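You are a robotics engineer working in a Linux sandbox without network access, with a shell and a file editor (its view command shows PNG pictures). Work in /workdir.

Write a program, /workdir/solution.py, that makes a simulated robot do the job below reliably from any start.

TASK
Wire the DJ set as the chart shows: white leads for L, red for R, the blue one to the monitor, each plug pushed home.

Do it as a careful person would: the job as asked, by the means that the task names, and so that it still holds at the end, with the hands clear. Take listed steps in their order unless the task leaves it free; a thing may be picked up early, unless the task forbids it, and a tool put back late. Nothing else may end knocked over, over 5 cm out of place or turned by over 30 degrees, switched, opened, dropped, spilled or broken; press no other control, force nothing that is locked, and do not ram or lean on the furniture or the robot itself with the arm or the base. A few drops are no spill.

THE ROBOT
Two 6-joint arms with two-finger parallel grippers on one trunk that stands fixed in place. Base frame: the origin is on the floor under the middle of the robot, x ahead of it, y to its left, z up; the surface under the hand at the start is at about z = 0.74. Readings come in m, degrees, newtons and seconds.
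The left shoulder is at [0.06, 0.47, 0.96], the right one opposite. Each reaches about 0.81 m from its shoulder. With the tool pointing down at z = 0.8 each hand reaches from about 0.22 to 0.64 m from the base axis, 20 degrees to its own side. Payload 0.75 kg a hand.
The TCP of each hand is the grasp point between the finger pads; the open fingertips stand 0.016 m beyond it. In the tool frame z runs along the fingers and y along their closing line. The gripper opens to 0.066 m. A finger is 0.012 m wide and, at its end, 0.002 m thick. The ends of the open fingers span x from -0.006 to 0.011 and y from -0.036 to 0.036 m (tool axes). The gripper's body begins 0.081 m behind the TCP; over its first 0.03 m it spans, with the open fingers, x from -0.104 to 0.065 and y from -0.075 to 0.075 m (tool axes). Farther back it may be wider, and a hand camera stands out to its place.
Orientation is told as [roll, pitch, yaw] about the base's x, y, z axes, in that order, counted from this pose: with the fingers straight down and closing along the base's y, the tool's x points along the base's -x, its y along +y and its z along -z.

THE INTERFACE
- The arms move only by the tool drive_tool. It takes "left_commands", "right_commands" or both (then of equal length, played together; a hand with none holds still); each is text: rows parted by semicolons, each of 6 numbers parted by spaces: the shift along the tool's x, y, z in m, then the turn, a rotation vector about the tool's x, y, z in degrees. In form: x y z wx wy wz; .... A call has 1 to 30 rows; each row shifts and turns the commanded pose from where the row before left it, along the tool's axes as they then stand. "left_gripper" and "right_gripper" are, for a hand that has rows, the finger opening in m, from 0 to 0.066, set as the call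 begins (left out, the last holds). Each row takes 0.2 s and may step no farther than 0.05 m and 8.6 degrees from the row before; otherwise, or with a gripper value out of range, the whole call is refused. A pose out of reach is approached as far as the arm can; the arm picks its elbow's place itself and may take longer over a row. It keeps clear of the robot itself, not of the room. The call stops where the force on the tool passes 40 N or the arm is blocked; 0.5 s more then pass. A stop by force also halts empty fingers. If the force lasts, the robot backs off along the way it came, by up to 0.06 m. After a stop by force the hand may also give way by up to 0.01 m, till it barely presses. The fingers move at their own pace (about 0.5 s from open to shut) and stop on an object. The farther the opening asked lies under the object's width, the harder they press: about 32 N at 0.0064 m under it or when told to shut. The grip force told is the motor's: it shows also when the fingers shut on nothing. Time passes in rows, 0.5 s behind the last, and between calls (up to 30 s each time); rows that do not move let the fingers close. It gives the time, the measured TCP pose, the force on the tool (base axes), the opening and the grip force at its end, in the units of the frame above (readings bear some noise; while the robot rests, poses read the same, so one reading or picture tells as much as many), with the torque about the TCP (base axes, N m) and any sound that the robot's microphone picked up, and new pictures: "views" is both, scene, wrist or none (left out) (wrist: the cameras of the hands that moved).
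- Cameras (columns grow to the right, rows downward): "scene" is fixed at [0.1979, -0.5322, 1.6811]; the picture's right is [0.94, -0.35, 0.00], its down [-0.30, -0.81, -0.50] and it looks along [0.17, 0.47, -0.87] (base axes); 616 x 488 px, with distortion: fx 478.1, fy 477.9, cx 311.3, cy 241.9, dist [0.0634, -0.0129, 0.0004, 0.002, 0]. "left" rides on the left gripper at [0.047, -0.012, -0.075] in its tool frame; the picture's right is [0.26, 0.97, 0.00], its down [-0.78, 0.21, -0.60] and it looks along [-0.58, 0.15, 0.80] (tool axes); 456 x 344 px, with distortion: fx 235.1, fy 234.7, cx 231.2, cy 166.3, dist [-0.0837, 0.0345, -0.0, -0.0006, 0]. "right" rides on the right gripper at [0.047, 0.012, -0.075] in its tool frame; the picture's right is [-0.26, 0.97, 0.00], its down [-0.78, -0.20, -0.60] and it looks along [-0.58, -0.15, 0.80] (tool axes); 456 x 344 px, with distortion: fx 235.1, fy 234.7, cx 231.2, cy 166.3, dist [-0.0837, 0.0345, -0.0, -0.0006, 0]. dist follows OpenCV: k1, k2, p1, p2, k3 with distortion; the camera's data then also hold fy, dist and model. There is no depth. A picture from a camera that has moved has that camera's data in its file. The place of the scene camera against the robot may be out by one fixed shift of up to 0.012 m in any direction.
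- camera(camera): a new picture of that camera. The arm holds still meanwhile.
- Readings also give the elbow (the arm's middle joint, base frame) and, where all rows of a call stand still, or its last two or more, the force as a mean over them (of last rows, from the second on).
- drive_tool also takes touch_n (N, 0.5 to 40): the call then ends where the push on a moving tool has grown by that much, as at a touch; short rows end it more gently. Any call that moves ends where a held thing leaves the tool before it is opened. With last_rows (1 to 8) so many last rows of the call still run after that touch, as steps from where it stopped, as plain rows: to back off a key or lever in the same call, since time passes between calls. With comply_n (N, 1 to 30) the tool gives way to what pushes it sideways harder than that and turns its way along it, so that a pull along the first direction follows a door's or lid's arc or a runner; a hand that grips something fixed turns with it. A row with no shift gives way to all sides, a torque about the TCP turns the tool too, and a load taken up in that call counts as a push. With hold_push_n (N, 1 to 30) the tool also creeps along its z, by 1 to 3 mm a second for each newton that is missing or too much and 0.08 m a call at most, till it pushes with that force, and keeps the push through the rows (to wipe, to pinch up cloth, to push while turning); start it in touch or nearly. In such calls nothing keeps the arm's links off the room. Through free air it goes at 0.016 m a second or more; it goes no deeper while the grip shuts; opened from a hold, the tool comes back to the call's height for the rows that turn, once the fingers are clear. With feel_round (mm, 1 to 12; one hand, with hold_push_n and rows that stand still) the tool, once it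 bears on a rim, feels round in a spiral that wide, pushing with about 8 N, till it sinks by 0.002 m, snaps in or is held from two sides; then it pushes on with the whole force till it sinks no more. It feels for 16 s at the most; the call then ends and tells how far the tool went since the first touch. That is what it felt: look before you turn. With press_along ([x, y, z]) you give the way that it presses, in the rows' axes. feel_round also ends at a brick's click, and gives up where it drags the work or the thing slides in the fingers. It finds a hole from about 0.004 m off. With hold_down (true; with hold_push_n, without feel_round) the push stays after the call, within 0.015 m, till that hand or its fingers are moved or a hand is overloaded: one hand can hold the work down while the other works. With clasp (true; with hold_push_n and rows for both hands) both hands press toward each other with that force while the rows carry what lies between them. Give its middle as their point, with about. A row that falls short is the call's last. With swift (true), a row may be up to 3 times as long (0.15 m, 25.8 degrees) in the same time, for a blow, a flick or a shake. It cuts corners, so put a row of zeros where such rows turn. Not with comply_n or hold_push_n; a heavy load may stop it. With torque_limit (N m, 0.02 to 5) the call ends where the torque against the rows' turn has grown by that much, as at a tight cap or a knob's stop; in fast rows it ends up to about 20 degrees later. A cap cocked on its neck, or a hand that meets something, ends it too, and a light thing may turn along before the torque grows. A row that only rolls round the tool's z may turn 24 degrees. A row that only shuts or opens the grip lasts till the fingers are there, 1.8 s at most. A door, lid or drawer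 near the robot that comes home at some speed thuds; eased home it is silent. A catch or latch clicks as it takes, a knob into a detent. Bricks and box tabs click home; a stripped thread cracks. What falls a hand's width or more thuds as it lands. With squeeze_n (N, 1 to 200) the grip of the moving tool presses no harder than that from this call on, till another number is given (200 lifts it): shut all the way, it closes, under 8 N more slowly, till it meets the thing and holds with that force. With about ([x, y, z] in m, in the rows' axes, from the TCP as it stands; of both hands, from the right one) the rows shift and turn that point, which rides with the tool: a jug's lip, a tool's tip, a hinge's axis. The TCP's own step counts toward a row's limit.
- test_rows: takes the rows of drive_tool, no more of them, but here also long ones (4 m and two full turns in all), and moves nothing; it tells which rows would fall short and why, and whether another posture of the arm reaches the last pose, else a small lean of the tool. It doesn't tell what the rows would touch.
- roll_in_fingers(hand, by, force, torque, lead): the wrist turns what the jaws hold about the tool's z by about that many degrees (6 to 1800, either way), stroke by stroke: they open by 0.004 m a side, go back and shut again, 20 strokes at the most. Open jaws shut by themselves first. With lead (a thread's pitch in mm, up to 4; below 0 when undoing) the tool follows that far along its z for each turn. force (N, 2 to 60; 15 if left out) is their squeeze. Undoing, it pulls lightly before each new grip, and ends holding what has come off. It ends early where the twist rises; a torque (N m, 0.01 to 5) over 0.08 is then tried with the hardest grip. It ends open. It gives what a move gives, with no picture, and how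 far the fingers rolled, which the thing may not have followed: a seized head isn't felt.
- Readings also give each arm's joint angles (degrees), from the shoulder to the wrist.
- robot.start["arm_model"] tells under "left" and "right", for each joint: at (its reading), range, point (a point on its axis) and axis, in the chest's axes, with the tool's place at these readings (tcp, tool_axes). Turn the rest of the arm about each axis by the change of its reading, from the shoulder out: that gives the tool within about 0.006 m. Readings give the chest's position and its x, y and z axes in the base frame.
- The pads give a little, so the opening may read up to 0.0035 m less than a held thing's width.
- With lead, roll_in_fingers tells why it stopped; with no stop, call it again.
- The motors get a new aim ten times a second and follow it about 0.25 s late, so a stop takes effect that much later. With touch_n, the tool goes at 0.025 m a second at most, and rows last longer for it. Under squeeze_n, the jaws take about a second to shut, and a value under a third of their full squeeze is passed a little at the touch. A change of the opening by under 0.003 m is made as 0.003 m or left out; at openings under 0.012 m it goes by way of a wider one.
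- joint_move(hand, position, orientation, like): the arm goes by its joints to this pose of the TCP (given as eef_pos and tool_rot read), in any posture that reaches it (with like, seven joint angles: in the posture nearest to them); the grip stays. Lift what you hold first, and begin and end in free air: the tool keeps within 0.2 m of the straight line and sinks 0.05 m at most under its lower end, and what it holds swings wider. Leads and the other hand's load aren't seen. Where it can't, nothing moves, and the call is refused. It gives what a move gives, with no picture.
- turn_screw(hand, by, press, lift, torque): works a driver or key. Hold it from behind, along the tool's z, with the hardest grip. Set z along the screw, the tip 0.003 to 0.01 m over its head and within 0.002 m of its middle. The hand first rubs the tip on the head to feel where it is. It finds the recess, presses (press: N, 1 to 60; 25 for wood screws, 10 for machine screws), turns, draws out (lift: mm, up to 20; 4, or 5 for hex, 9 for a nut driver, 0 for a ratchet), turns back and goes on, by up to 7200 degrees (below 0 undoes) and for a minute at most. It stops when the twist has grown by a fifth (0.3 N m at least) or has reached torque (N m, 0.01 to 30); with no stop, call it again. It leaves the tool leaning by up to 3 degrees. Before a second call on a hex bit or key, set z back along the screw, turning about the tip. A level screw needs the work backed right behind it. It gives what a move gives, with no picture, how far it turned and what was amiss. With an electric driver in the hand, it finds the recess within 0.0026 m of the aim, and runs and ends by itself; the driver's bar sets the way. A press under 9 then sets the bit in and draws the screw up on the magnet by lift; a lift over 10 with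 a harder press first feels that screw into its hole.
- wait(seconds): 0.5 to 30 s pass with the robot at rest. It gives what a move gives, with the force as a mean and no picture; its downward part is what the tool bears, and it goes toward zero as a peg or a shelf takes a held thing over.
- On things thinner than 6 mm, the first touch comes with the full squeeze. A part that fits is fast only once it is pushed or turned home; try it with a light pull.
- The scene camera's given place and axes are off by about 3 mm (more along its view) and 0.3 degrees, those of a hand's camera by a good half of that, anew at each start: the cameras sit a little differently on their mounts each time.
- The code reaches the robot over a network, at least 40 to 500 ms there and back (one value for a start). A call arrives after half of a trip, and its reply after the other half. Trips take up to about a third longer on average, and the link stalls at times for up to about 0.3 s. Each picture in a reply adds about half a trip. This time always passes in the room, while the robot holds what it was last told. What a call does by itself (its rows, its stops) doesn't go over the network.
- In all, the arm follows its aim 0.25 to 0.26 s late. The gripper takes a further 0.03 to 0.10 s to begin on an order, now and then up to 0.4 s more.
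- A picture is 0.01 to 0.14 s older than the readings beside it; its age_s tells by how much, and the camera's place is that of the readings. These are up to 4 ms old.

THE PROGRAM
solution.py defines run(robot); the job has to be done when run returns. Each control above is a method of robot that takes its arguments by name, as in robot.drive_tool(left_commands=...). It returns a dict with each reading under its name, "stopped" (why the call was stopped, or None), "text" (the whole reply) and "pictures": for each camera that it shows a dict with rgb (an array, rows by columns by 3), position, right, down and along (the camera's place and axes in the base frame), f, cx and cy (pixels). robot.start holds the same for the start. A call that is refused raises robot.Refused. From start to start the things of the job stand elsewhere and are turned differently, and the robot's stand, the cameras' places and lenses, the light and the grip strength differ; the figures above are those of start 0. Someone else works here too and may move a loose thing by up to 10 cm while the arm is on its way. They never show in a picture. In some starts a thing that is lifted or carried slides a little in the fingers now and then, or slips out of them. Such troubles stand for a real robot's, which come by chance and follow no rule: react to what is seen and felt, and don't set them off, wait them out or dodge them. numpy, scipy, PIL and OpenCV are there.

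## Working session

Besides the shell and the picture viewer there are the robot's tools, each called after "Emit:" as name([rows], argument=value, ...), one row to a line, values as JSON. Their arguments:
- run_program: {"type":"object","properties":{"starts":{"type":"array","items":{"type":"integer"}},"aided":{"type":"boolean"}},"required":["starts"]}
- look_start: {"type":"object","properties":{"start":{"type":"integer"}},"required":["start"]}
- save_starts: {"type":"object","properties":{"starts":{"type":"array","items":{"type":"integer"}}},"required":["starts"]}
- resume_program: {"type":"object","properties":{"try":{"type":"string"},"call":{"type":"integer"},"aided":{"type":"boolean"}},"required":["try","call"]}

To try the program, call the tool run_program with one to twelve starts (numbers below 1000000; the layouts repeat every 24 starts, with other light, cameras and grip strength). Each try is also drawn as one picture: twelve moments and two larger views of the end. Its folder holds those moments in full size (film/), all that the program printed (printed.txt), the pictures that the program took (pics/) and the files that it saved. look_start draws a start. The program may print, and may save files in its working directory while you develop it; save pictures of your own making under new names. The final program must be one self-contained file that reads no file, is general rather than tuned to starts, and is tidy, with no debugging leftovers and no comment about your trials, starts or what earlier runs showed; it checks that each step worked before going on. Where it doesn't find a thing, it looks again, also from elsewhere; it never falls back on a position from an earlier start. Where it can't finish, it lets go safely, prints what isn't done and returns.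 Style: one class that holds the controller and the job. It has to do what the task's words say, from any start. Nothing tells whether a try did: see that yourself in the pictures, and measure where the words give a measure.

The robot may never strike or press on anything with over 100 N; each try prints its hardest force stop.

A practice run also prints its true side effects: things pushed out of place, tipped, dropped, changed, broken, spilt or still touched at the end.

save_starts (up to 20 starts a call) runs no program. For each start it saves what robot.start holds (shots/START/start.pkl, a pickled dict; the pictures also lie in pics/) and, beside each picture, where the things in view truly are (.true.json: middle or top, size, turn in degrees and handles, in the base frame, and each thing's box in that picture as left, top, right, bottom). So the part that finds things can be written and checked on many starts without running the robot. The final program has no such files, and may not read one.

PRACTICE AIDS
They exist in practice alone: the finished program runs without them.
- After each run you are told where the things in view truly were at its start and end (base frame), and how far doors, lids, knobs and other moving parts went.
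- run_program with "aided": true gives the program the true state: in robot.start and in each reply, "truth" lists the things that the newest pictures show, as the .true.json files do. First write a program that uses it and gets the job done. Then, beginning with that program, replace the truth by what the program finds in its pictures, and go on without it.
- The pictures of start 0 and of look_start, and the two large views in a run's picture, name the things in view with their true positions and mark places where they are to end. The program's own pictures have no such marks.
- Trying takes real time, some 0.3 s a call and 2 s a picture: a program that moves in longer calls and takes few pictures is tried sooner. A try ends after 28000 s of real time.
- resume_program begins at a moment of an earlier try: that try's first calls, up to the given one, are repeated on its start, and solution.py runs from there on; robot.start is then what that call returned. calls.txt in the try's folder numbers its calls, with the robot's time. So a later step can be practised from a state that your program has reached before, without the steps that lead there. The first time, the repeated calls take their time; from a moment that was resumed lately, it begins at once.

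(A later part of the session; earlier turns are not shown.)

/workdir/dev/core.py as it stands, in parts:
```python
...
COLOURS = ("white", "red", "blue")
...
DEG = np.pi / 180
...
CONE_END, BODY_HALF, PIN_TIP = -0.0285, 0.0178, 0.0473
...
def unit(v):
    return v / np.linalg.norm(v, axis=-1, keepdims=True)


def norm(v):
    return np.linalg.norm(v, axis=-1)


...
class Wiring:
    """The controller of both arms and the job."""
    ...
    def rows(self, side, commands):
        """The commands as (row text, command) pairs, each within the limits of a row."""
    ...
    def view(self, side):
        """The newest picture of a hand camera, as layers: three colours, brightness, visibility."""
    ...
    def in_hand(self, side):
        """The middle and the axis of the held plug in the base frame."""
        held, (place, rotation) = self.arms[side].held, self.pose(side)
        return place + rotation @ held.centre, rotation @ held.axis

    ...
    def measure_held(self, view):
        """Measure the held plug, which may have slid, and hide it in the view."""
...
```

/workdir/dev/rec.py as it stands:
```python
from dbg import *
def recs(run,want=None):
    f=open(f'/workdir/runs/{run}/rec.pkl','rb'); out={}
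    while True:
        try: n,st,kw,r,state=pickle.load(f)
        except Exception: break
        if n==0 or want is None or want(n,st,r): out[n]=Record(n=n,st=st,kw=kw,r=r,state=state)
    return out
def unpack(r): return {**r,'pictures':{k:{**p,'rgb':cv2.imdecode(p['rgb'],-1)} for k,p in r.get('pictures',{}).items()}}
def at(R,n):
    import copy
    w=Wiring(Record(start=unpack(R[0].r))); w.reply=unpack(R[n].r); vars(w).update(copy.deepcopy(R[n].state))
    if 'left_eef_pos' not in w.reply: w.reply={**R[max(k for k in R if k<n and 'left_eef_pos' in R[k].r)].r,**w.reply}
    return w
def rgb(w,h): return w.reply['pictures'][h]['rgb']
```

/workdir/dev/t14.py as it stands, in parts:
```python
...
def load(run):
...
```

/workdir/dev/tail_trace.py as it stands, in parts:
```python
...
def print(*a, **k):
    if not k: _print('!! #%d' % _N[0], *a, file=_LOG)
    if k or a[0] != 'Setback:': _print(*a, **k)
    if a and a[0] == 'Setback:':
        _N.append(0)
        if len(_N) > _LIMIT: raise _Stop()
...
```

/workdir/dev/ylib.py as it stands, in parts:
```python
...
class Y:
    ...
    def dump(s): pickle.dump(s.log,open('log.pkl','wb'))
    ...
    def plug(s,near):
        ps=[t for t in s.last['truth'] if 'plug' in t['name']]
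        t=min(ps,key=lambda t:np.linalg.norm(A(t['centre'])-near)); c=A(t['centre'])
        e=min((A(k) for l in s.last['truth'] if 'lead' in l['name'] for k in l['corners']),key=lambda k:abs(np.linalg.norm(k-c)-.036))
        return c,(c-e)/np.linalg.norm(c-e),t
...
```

View /workdir/v/a.png

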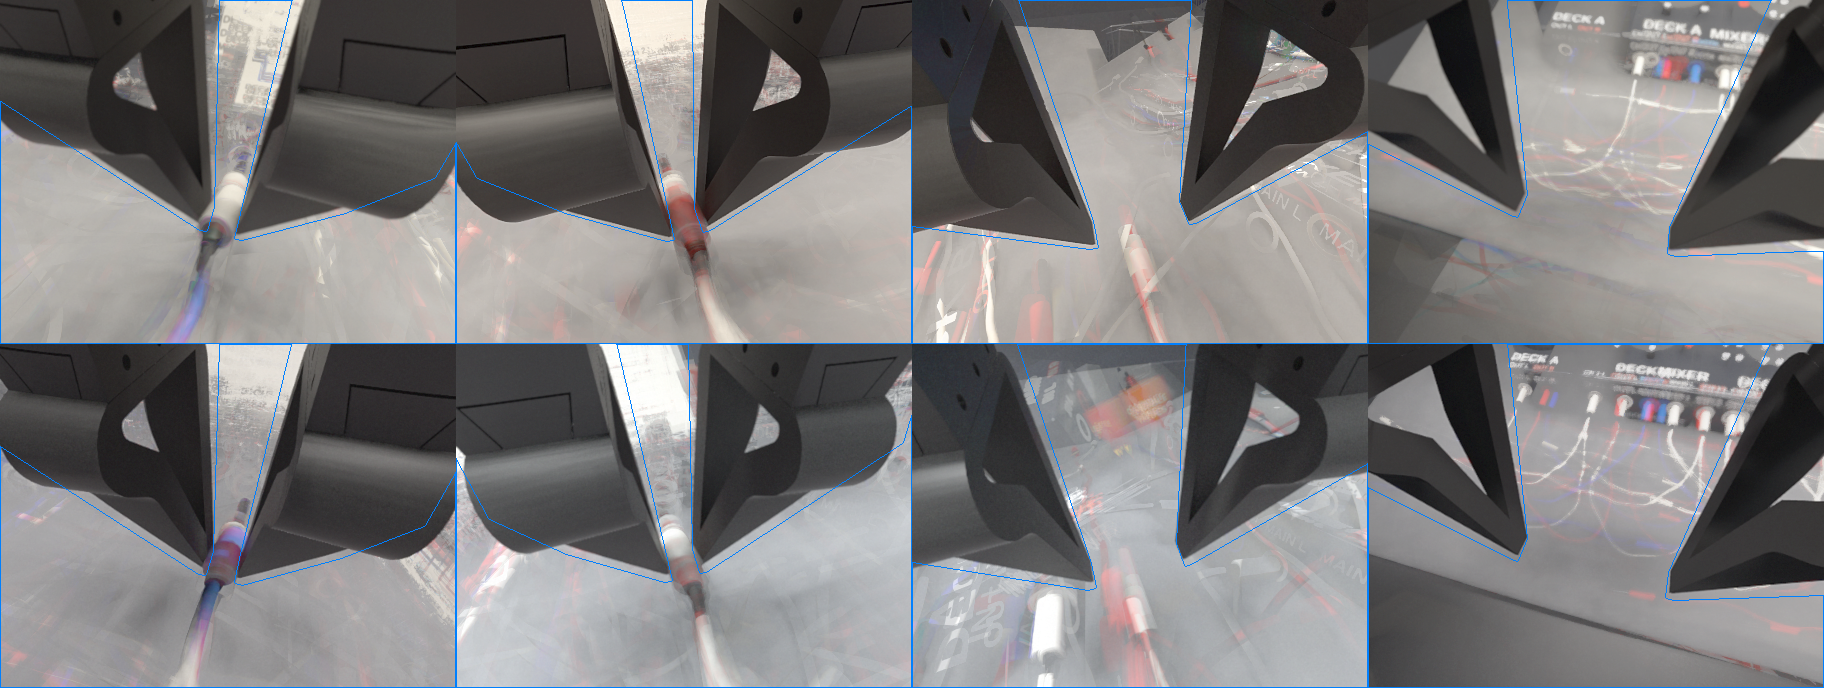

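```bash
cd /workdir/dev; export OMP_NUM_THREADS=1; cat > hold_data.py <<'E'
from rec import *
import glob,sys,copy
out=[]
for d in sorted(glob.glob('/workdir/runs/%s*'%sys.argv[1])):
    run=d.split('/')[-1]
    R=recs(run,lambda n,st,r: r.get('pictures') and (st.endswith('lift>move') or 'line_up' in st))
    cur=None
    for n in sorted(R)[1:]:
        h=list(R[n].r['pictures'])[0]; held=R[n].state['arms'][h].held
        if not held: continue
        if 'lift' in R[n].st: cur=[]; out.append((run,h,R[0].r,cur))
        if cur is not None and len(cur)<4: cur.append(R[n])
pickle.dump(out,open('holds.pkl','wb')); print(len(out))
E
python3 hold_data.py 015; cat > t16.py <<'E'
from rec import *
import copy,sys
H=pickle.load(open('holds.pkl','rb')); rows=[]; mid={}
for run,h,start,seq in H:
    if len(seq)<4: continue
    w=Wiring(Record(start=unpack(start))); held=copy.deepcopy(seq[0].state['arms'][h].held); tips=[]; er=[]
    init=held.centre+held.axis*PIN_TIP,np.arctan2(held.axis[2],-held.axis[0])/DEG
    for s in seq:
        vars(w).update(copy.deepcopy(s.state)); w.reply=unpack(s.r); w.arms[h].held=held; w.arms[h].midway=mid.get((run,h),[])
        ok=w.measure_held(w.view(h)); mid[(run,h)]=w.arms[h].midway
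        tips.append(np.r_[(held.centre+held.axis*PIN_TIP)*1000,np.arctan2(held.axis[2],-held.axis[0])/DEG,ok])
        c,ax=w.in_hand(h); T=[t for t in s.r['truth'] if 'plug' in t['name'] and norm(t['centre']-c-ax*.0095)<.009]
        if T:
            E=min((np.array(k) for t in s.r['truth'] if 'lead' in t['name'] for k in t['corners']),key=lambda k:norm(k-T[0]['centre']+ax*.036))
            tax=unit(T[0]['centre']-E)
            if tax@ax>.9: er.append((np.arcsin(ax[2])-np.arcsin(tax[2]))/DEG)
    t=np.array(tips); rows.append((run,h,seq[0].n,held.plug.colour,np.ptp(t[1:,:4],axis=0),t[:,4].mean(),np.mean(er) if er else np.nan,t[-1,:4]-np.r_[init[0]*1000,init[1]]))
for c in COLOURS:
    A=np.array([np.r_[r[4],r[5],r[6]] for r in rows if r[3]==c]); I=np.array([r[7] for r in rows if r[3]==c])
    print(c,len(A),'range tip xyz,pitch: mean',A[:,:4].mean(0),'max',A[:,:4].max(0),'ok %.2f'%A[:,4].mean(),'pitch err %.1f±%.1f'%(np.nanmean(A[:,5]),np.nanstd(A[:,5])),'vs initial',I.mean(0),I.std(0))
for r in rows:
    if r[4][:3].max()>1.6 or r[5]<1 or abs(r[6])>4: print('  ',r[0][9:],*r[1:6],'%.1f'%r[6],r[7])
E
python3 t16.py
```

```text
191
white 54 range tip xyz,pitch: mean [1.12 0.49 1.17 1.76] max [ 9.8   2.53  9.07 12.59] ok 1.00 pitch err -0.2±2.3 vs initial [-0.31  0.09 -1.13 -1.67] [2.92 1.31 3.62 5.1 ]
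red 44 range tip xyz,pitch: mean [0.46 0.25 0.69 0.73] max [1.49 0.59 1.56 1.84] ok 1.00 pitch err 0.3±1.5 vs initial [-0.01  0.17 -1.68 -1.41] [0.95 0.7  1.13 1.03]
blue 16 range tip xyz,pitch: mean [0.6  0.34 0.78 1.02] max [1.96 1.2  2.79 3.35] ok 1.00 pitch err 0.5±0.7 vs initial [-0.07 -0.07 -1.76 -1.37] [0.98 0.7  1.55 1.61]
   0 right 116 white [1.98 0.65 4.59 5.99] 1.0 0.6 [ -1.99   0.75  -7.96 -10.43]
   11 left 415 blue [0.72 0.28 2.79 2.57] 1.0 -0.3 [-1.46  0.89 -4.87 -5.33]
   11 left 471 red [0.61 0.19 0.49 1.07] 1.0 -7.1 [ 0.55  0.63 -0.65 -0.18]
   11 right 497 white [ 6.98  2.53  7.26 11.14] 1.0 nan [ -5.91   3.87  -7.71 -11.69]
   11 right 643 white [1.75 1.19 2.73 3.12] 1.0 5.1 [ 0.19 -5.13 -2.64 -4.16]
   11 right 727 white [ 9.8   1.64  3.16 10.2 ] 1.0 nan [13.47 -3.52  8.06 21.29]
   11 right 785 white [2.72 2.42 7.42 9.03] 1.0 nan [ -6.11  -3.35 -14.7  -18.77]
   11 right 869 white [ 5.34  0.68  9.07 12.59] 0.75 nan [-8.44  0.06 12.39 11.14]
   12 left 146 white [1.2  0.81 2.38 2.58] 1.0 0.0 [-0.54 -1.12 -3.14 -3.39]
   12 left 189 white [4.71 0.1  4.75 7.41] 1.0 -0.7 [ 5.06 -0.56  3.98  6.79]
   12 right 354 white [0.73 0.73 1.78 1.77] 1.0 nan [-3.64  0.71 -8.6  -9.99]
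   18 left 467 white [0.35 0.33 0.19 0.52] 1.0 -12.4 [ 0.01  0.41 -0.02 -0.47]
   2 left 306 blue [1.96 0.6  2.03 3.35] 1.0 -0.0 [1.82 0.29 0.56 2.31]
   23 right 617 white [7.17 2.02 0.86 4.32] 1.0 -0.5 [-7.48  0.19  0.61 -4.49]
   3 left 132 white [1.03 0.4  1.66 2.17] 1.0 -0.3 [ 0.07 -0.59 -1.96 -2.46]
```

```bash
cd /workdir/src; wc -l *.py; cat 00_head.py 10_motion.py
```

```text
  159 00_head.py
  201 10_motion.py
   96 15_space.py
  319 20_vision.py
  111 30_calib.py
  124 40_track.py
  166 50_pick.py
  186 60_insert.py
  146 70_job.py
 1508 total
"""Wire a DJ set: seven leads, fourteen plugs, two arms.

The hand cameras find the sockets and the plugs and calibrate the arms on them.  First each lead
is drawn out to the side of its outer device, which shows its other plug and leaves that before
the mixer.  Then the mixer's plugs go in, and last the outer ones, so that no loop falls on a loose
plug.  Each plug is measured in the fingers, lined up by sight and pushed until it snaps home.
Lengths are in m, forces in N, angles in radians unless a name says degrees.
"""
import itertools
from types import SimpleNamespace as Record

import cv2
import numpy as np
from scipy.linalg import block_diag
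from scipy.optimize import linear_sum_assignment
from scipy.spatial import ConvexHull
from scipy.spatial.transform import Rotation

SIDES = ("left", "right")
OUTWARD = {"left": 1, "right": -1}
OTHER = {"left": "right", "right": "left"}
COLOURS = ("white", "red", "blue")
BRIGHT, SEEN = 3, 4  # Picture layers after those of the three colours.
X, Y, Z = np.eye(3)
DEG = np.pi / 180
FINGERS_DOWN = np.diag([-1.0, 1.0, -1.0])

TABLE, TABLE_HALF = 0.74, 0.65
PLATFORM_EDGE, PLATFORM_TOP = 0.185, 0.837  # The plate that carries the arms.
SOCKET_HEIGHT = 0.785
RING_INNER, RING_OUTER = 0.0085, 0.01255
# Places along the row count from the mixer's middle to the left; loose devices may stand askew.
DEVICES = {name: Record(along=along, half=half, top=top, loose=loose) for name, along, half, top, loose in (
    ("monitor", 0.388, 0.055, 0.915, True),
    ("deck A", 0.245, 0.075, 0.826, False),
    ("mixer", 0.0, 0.16, 0.826, False),
    ("deck B", -0.245, 0.075, 0.826, False),
    ("amp", -0.3955, 0.065, 0.826, True))}
SOCKETS = {name: Record(colour=colour, device=device, along=along) for name, colour, device, along in (
    ("MONITOR IN", "blue", "monitor", 0.388),
    ("DECK A OUT L", "white", "deck A", 0.2675),
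    ("DECK A OUT R", "red", "deck A", 0.2225),
    ("CH 1 L", "white", "mixer", 0.135),
    ("CH 1 R", "red", "mixer", 0.09),
    ("BOOTH", "blue", "mixer", 0.045),
    ("MAIN L", "white", "mixer", 0.0),
    ("MAIN R", "red", "mixer", -0.045),
    ("CH 2 L", "white", "mixer", -0.09),
    ("CH 2 R", "red", "mixer", -0.135),
    ("DECK B OUT L", "white", "deck B", -0.2225),
    ("DECK B OUT R", "red", "deck B", -0.2675),
    ("AMP IN L", "white", "amp", -0.373),
    ("AMP IN R", "red", "amp", -0.418))}
# The chart: each lead's outer socket and its socket on the mixer.
CHART = (("DECK A OUT L", "CH 1 L"), ("DECK A OUT R", "CH 1 R"),
         ("DECK B OUT L", "CH 2 L"), ("DECK B OUT R", "CH 2 R"),
         ("AMP IN L", "MAIN L"), ("AMP IN R", "MAIN R"), ("MONITOR IN", "BOOTH"))
MATE = {**dict(CHART), **{inner: outer for outer, inner in CHART}}
FARTHER = {"amp": 1, "deck B": -1}  # Which of the leads of a colour a device gets, from the robot.

# A plug along its axis, from the middle of its coloured body toward the tip.
CONE_END, BODY_HALF, PIN_TIP = -0.0285, 0.0178, 0.0473
BODY_RADIUS, PIN_RADIUS = 0.0067, 0.0031
HOME = BODY_HALF - PIN_TIP  # The gap between tip and face when the plug is home.
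LEAD_LENGTH, LEAD_SPAN = 0.565, 0.547  # Between the bodies of a taut lead, and of one lying loose.
GRIP_AT, SHOVE_AT = -0.005, -0.029  # Where the pads hold the body, and where they lie behind it.

# Corners of the finger at positive y, from its pad's plane, and the pad's middle, in tool axes.
FINGER = np.array([[10, 0, 17], [10, 3, 17], [-1, 0, 16], [-1, 3, 16], [21, 7, -36], [20, 23, -34],
                   [27, 12, -55], [27, 24, -55], [-32, 5, -55], [-32, 24, -55],
                   [8, 5, -62], [18, 10, -70], [18, 24, -70], [-36, 5, -78], [-36, 24, -78]]) / 1000
PAD = np.array([0.0045, 0.0, 0.011])
# Corners at positive y of the hand's rail, bracket, camera and wrist, in mm.
HAND_PARTS = (
    [(x, y, z) for x, y in ((-24, 76), (24, 76), (-38, 40), (34, 40)) for z in (-81, -112)],
    [(-104, 24, -95), (-62, 24, -112), (-72, 24, -140), (-114, 24, -123)],
    [(x, 25, z) for x in (36, 65) for z in (-66, -97)],
    [(x, 35, z) for x in (-35, 35) for z in (-112, -230)])

# Joints from the shoulder out: stiffness (N m / rad), play from friction, sag, limits.
STIFFNESS = np.array([2.1, 4.5, 5.7, 2.0, 3.4, 2.0]) / DEG
PLAY = np.array([0.17, 0.95, 0.5, 0.25, 0.25, 0.22]) * DEG
SAG = np.array([0.0, -0.8, -0.2, 0.0, 0.0, 0.0]) * DEG
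LOWEST = np.array([-110, -90, 34, -130, 10, -172]) * DEG
HIGHEST = np.array([110, 69, 170, 130, 125, 172]) * DEG

# Poses of the left hand for looking (x, y, z, heading and tilt in degrees); the right one mirrors them.
CALIBRATION_TOUR = ((0.33, 0.12, 0.92, 0, 20), (0.36, 0.17, 0.9, 40, 20), (0.35, 0.25, 0.92, -70, 15),
                    (0.33, 0.28, 0.92, 0, 15), (0.33, 0.44, 0.95, 0, 5), (0.33, 0.33, 0.92, 80, 15))
SURVEYS = (((0.23, 0.42, 1.0, 0, -18), (0.23, 0.26, 1.0, 0, -18), (0.23, 0.1, 1.0, 0, -18)),
           ((0.33, 0.5, 0.98, 0, -22), (0.33, 0.34, 0.98, 0, -22), (0.33, 0.18, 0.98, 0, -22),
            (0.3, 0.04, 0.98, -20, -15)),
           ((0.33, 0.45, 0.96, -80, -10), (0.35, 0.3, 0.94, -80, -5), (0.33, 0.15, 0.94, -80, 0),
            (0.3, 0.12, 0.94, 70, -5)))


def unit(v):
    return v / np.linalg.norm(v, axis=-1, keepdims=True)


def norm(v):
    return np.linalg.norm(v, axis=-1)


def turn(vector):
    """The rotation matrix of a rotation vector."""
    return cv2.Rodrigues(np.asarray(vector, float))[0]


def turn_of(matrix):
    """The rotation vector of a rotation matrix."""
    return Rotation.from_matrix(matrix).as_rotvec()


def level(heading):
    """The level unit vector with this heading."""
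    return np.array([np.cos(heading), np.sin(heading), 0.0])


def heading_of(v):
    return np.arctan2(v[1], v[0])


def attitude(heading, tilt, roll=0.0):
    """Tool axes over a level plug: fingers tilted toward its tip, then rolled round it."""
    return turn(Z * heading) @ turn(X * roll) @ turn(-Y * tilt) @ FINGERS_DOWN


def lattice(xs, ys, zs):
    return np.stack(np.meshgrid(xs, ys, zs, indexing="ij"), -1)


def wireframe(corners):
    """Points along the edges of the convex hull of these corners."""
    edges = {pair for face in ConvexHull(corners).simplices for pair in itertools.combinations(sorted(face), 2)}
    return np.vstack([np.linspace(corners[a], corners[b], int(norm(corners[a] - corners[b]) / 0.008) + 2)
                      for a, b in sorted(edges)])


class Wiring:
    """The controller of both arms and the job."""

    def __init__(self, robot):
        self.robot = robot
        self.reply = robot.start
        self.arms = {side: self.build_arm(side) for side in SIDES}
        for side in SIDES:
            self.arms[side].command = self.joints(side)
        self.finger_shape = wireframe(FINGER)
        self.hand_shape = np.vstack([wireframe(np.vstack([part, np.multiply(part, [1, -1, 1])]) / 1000)
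                                     for part in HAND_PARTS])
        self.devices = {}
        self.state = dict.fromkeys(SOCKETS, "empty")  # Then "in", "home" and at last "checked".
        self.checks = dict.fromkeys(SOCKETS, 0)
        self.plugs = {name: Record(socket=name, colour=socket.colour, centre=None, axis=None, seen=False,
                                   sought=False, laid=False, tries=0, misgrips=0) for name, socket in SOCKETS.items()}
        self.overview = []
        self.snapped = False

    # ---- Kinematics ----

    def build_arm(self, side):
        model = self.robot.start["arm_model"][side]
        used = [0, 1, 3, 4, 5, 6]
        chest = np.array(self.robot.start["chest position"])
        q = np.radians(model["at"])[used]
        points, axes = np.array(model["point"])[used] + chest, np.array(model["axis"])[used]
        shoulder, elbow, wrist = points[1], points[2], points[4]
        tool = Rotation.from_matrix(np.array(model["tool_axes"]).T).as_matrix()
        signs = np.sign([axes[0, 2], 1, 1, axes[3] @ (wrist - elbow), 1, axes[5] @ tool[:, 2]])
        frames = self.frames(q * signs)
        picture = self.robot.start["pictures"][side]
        place, rotation = self.read_pose(side)
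        camera = rotation.T @ np.column_stack([picture[k] for k in ("right", "down", "along")])
        return Record(
            signs=signs, shoulder=shoulder, upper=frames[1].T @ (elbow - shoulder),
            fore=norm(wrist - elbow), hand=tool.T @ (model["tcp"] + chest - wrist),
            flange=frames[5].T @ tool,
            mount=(rotation.T @ (picture["position"] - place), Rotation.from_matrix(camera).as_matrix()),
            offset=np.zeros(6), mount_shift=np.zeros(3), mount_turn=np.zeros(3),
            sag=SAG.copy(), play=PLAY.copy(), command=None, adrift=True, opening=0.066, held=None)

    @staticmethod
    def frames(a):
        """The axes of the links for the signed joint angles a."""
        steps = (Z * a[0], Y * a[1], Y * (a[2] - np.pi / 2), X * a[3], Y * a[4], X * a[5])
        return list(itertools.accumulate(map(turn, steps), np.matmul))

    def forward(self, side, q, jacobian=False):
        arm = self.arms[side]
        f = self.frames(q * arm.signs)
        elbow = arm.shoulder + f[1] @ arm.upper
        wrist = elbow + f[2][:, 0] * arm.fore
        rotation = f[5] @ arm.flange
        place = wrist + rotation @ arm.hand
        if not jacobian:
            return place, rotation
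        axes = np.array([m[:, k] for m, k in zip(f, (2, 1, 1, 0, 1, 0))]) * arm.signs[:, None]
        pivots = np.array([arm.shoulder, arm.shoulder, elbow, wrist, wrist, wrist])
        return np.vstack([np.cross(axes, place - pivots).T, axes.T])

    def inverse(self, side, place, rotation, near=None):
        """Joint angles for a pose, in the posture nearest to near; short of it if out of reach."""
        arm = self.arms[side]
        reach = place - rotation @ arm.hand - arm.shoulder
        upper, span = norm(arm.upper), norm(reach)
        bend = np.arccos(np.clip((span**2 - upper**2 - arm.fore**2) / (2 * upper * arm.fore), -1, 1))
        lean = (np.arctan2(norm(reach[:2]), reach[2])
                - np.arctan2(arm.fore * np.sin(bend), upper + arm.fore * np.cos(bend)))
        kink = np.arctan2(arm.upper[0], arm.upper[2])
        base = [heading_of(reach), lean - kink, bend + kink]
        m = self.frames(base + [0, 0, 0])[2].T @ rotation @ arm.flange.T
        wrist = np.array([np.arctan2(m[1, 0], -m[2, 0]), np.arccos(np.clip(m[0, 0], -1, 1)),
                          np.arctan2(m[0, 1], m[0, 2])])
        q = np.r_[base, wrist] * arm.signs
        if near is None:
            return q
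        flipped = q * [1, 1, 1, 1, -1, 1] + [0, 0, 0, np.pi, 0, np.pi]
        options = [near + (o - near + np.pi) % (2 * np.pi) - np.pi for o in (q, flipped)]
        return min(options, key=lambda o: norm(o - near))

    def read_pose(self, side):
        rotation = Rotation.from_euler("xyz", self.reply[side + "_tool_rot"], degrees=True).as_matrix()
        return np.array(self.reply[side + "_eef_pos"]), rotation @ FINGERS_DOWN

    def joints(self, side):
        near = np.radians(self.reply[side + "_joint angles"])[[0, 1, 3, 4, 5, 6]]
        return self.inverse(side, *self.read_pose(side), near)

    def pose(self, side):
        """The calibrated pose of the tool."""
        return self.forward(side, self.joints(side) + self.arms[side].offset)

    def solve(self, side, place, rotation):
        """The joint readings at which the tool truly has this pose."""
        return self.inverse(side, np.asarray(place, float), rotation) - self.arms[side].offset

    def margin(self, side, place, rotation):
        """How far the joints stay from their limits and singular postures, in degrees."""
        q = self.solve(side, place, rotation)
        return np.minimum(q - LOWEST, HIGHEST - q).min() / DEG

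    # ---- Motion ----

    def route(self, side, goals, step):
        """Joint readings along straight lines of the tool through the goal poses."""
        offset = self.arms[side].offset
        q, path = self.joints(side), []
        for place, rotation in goals:
            goal, begin = self.solve(side, place, rotation), q
            start, end = self.forward(side, begin + offset)[0], self.forward(side, goal + offset)[0]
            count = int(max(norm(end - start) / step, np.abs(goal - begin).max() / (7 * DEG))) + 1
            for share in np.arange(1, count + 1) / count:
                q = begin + (goal - begin) * share
                for _ in range(3):
                    miss = start + (end - start) * share - self.forward(side, q + offset)[0]
                    lever = self.forward(side, q + offset, True)[:3, :3]
                    q = q + np.r_[np.linalg.solve(lever.T @ lever + 1e-4 * np.eye(3), lever.T @ miss), 0, 0, 0]
                path.append(q)
        return path

    def slack(self, side, q):
        """The joints' sag and play in a posture; those of the shoulder grow with the reach."""
        arm, (place, rotation) = self.arms[side], self.forward(side, q)
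        load = np.eye(6)[1] * (norm((place - rotation @ arm.hand - arm.shoulder)[:2]) - 0.35)
        return arm.sag - 4.4 * DEG * load, arm.play + 1.85 * DEG * load

    def lead_ahead(self, side, path):
        """Commands that make the soft joints follow a path, and each joint's last direction."""
        before = self.joints(side)
        sag, play = self.slack(side, before)
        lead = np.clip((self.arms[side].command - before - sag) / play, -1, 1)
        commands, run = [], np.zeros(6)
        for q in path:
            change = q - before
            run = np.where(run * change > 0, run + change, change)
            lead = np.clip(lead + change / (0.03 * DEG), -1, 1)
            sag, play = self.slack(side, q)
            commands.append(q + sag + play * lead)
            before = q
        return commands, run

    def rows(self, side, commands):
        """The commands as (row text, command) pairs, each within the limits of a row."""
        rows, last = [], self.arms[side].command
        place, rotation = self.forward(side, last)
        waiting = list(commands)
        while waiting:
            new_place, new_rotation = self.forward(side, waiting[0])
            shift, twist = rotation.T @ (new_place - place), turn_of(rotation.T @ new_rotation) / DEG
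            if norm(shift) > 0.049 or norm(twist) > 8.4:
                waiting.insert(0, (last + waiting[0]) / 2)
                continue
            last, place, rotation = waiting.pop(0), new_place, new_rotation
            rows.append((" ".join(f"{v:.6f}" for v in (*shift, *twist)), last))
        return rows

    def send(self, commands, opening=None, look=False, **options):
        """Play joint commands on one or both arms; True if nothing stopped them."""
        rows = {side: self.rows(side, c) for side, c in commands.items()}
        count = max(map(len, rows.values()))
        for side, own in rows.items():
            own += [("0 0 0 0 0 0", own[-1][1])] * (count - len(own))
            if opening is not None:
                self.arms[side].opening = options[side + "_gripper"] = opening
        for first in range(0, count, 30):
            parts = {side: own[first:first + 30] for side, own in rows.items()}
            texts = {side + "_commands": ";".join(text for text, _ in part) for side, part in parts.items()}
            if look and first + 30 >= count:
                options["views"] = "wrist"
            self.reply = self.robot.drive_tool(**texts, **options)
            self.snapped |= "snap" in str(self.reply.get("heard"))
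            rebased = "measured one" in self.reply["text"]
            for side, part in parts.items():
                self.arms[side].command = self.joints(side) if rebased else part[-1][1]
                self.arms[side].adrift |= rebased or bool(self.reply["stopped"])
            if self.reply["stopped"]:
                return False
        return True

    def move(self, goals, step=0.04, **options):
        """Move one or both tools through poses in free air, learning the joints' sag and play."""
        plans = {side: self.lead_ahead(side, self.route(side, poses, step)) for side, poses in goals.items()}
        arrived = self.send({side: plan[0] + plan[0][-1:] for side, plan in plans.items()}, **options)
        for side, (_, run) in plans.items():
            self.check_grip(side)
            if not arrived:
                raise RuntimeError(self.reply["stopped"])
            arm, q = self.arms[side], self.joints(side)
            (sag, play), sense = self.slack(side, q), np.sign(run) * (np.abs(run) > 0.25 * DEG)
            surprise = np.clip(arm.command - q - sag - play * sense, -0.6 * DEG, 0.6 * DEG) * np.abs(sense)
            surprise *= not arm.adrift
            arm.sag += 0.35 * surprise
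            arm.play = np.clip(arm.play + 0.2 * surprise * sense, 0.4 * PLAY, 2.5 * PLAY)

    def feel(self, side, poses, step, **options):
        """Move a tool through poses where it may touch something."""
        commands, _ = self.lead_ahead(side, self.route(side, poses, step))
        if not self.send({side: commands + commands[-1:]}, **options):
            raise RuntimeError(self.reply["stopped"])
        self.check_grip(side)

    def grip(self, side, opening, **options):
        self.send({side: [self.arms[side].command] * 3}, opening, **options)

    def check_grip(self, side):
        if self.arms[side].held and self.reply[side + "_opening"] < 0.004:
            raise RuntimeError("a plug slipped out of the %s hand" % side)

    def anchor(self, side):
        """Command the present pose outright, since rows only add to what was commanded before."""
        arm = self.arms[side]
        place, rotation = self.forward(side, arm.command)
        angles = Rotation.from_matrix(rotation @ FINGERS_DOWN).as_euler("xyz", degrees=True)
        self.reply = self.robot.joint_move(hand=side, position=place.tolist(), orientation=angles.tolist(),
                                           like=self.reply[side + "_joint angles"])
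        arm.adrift = "measured one" in self.reply["text"]
        if arm.adrift:
            arm.command = self.joints(side)
```

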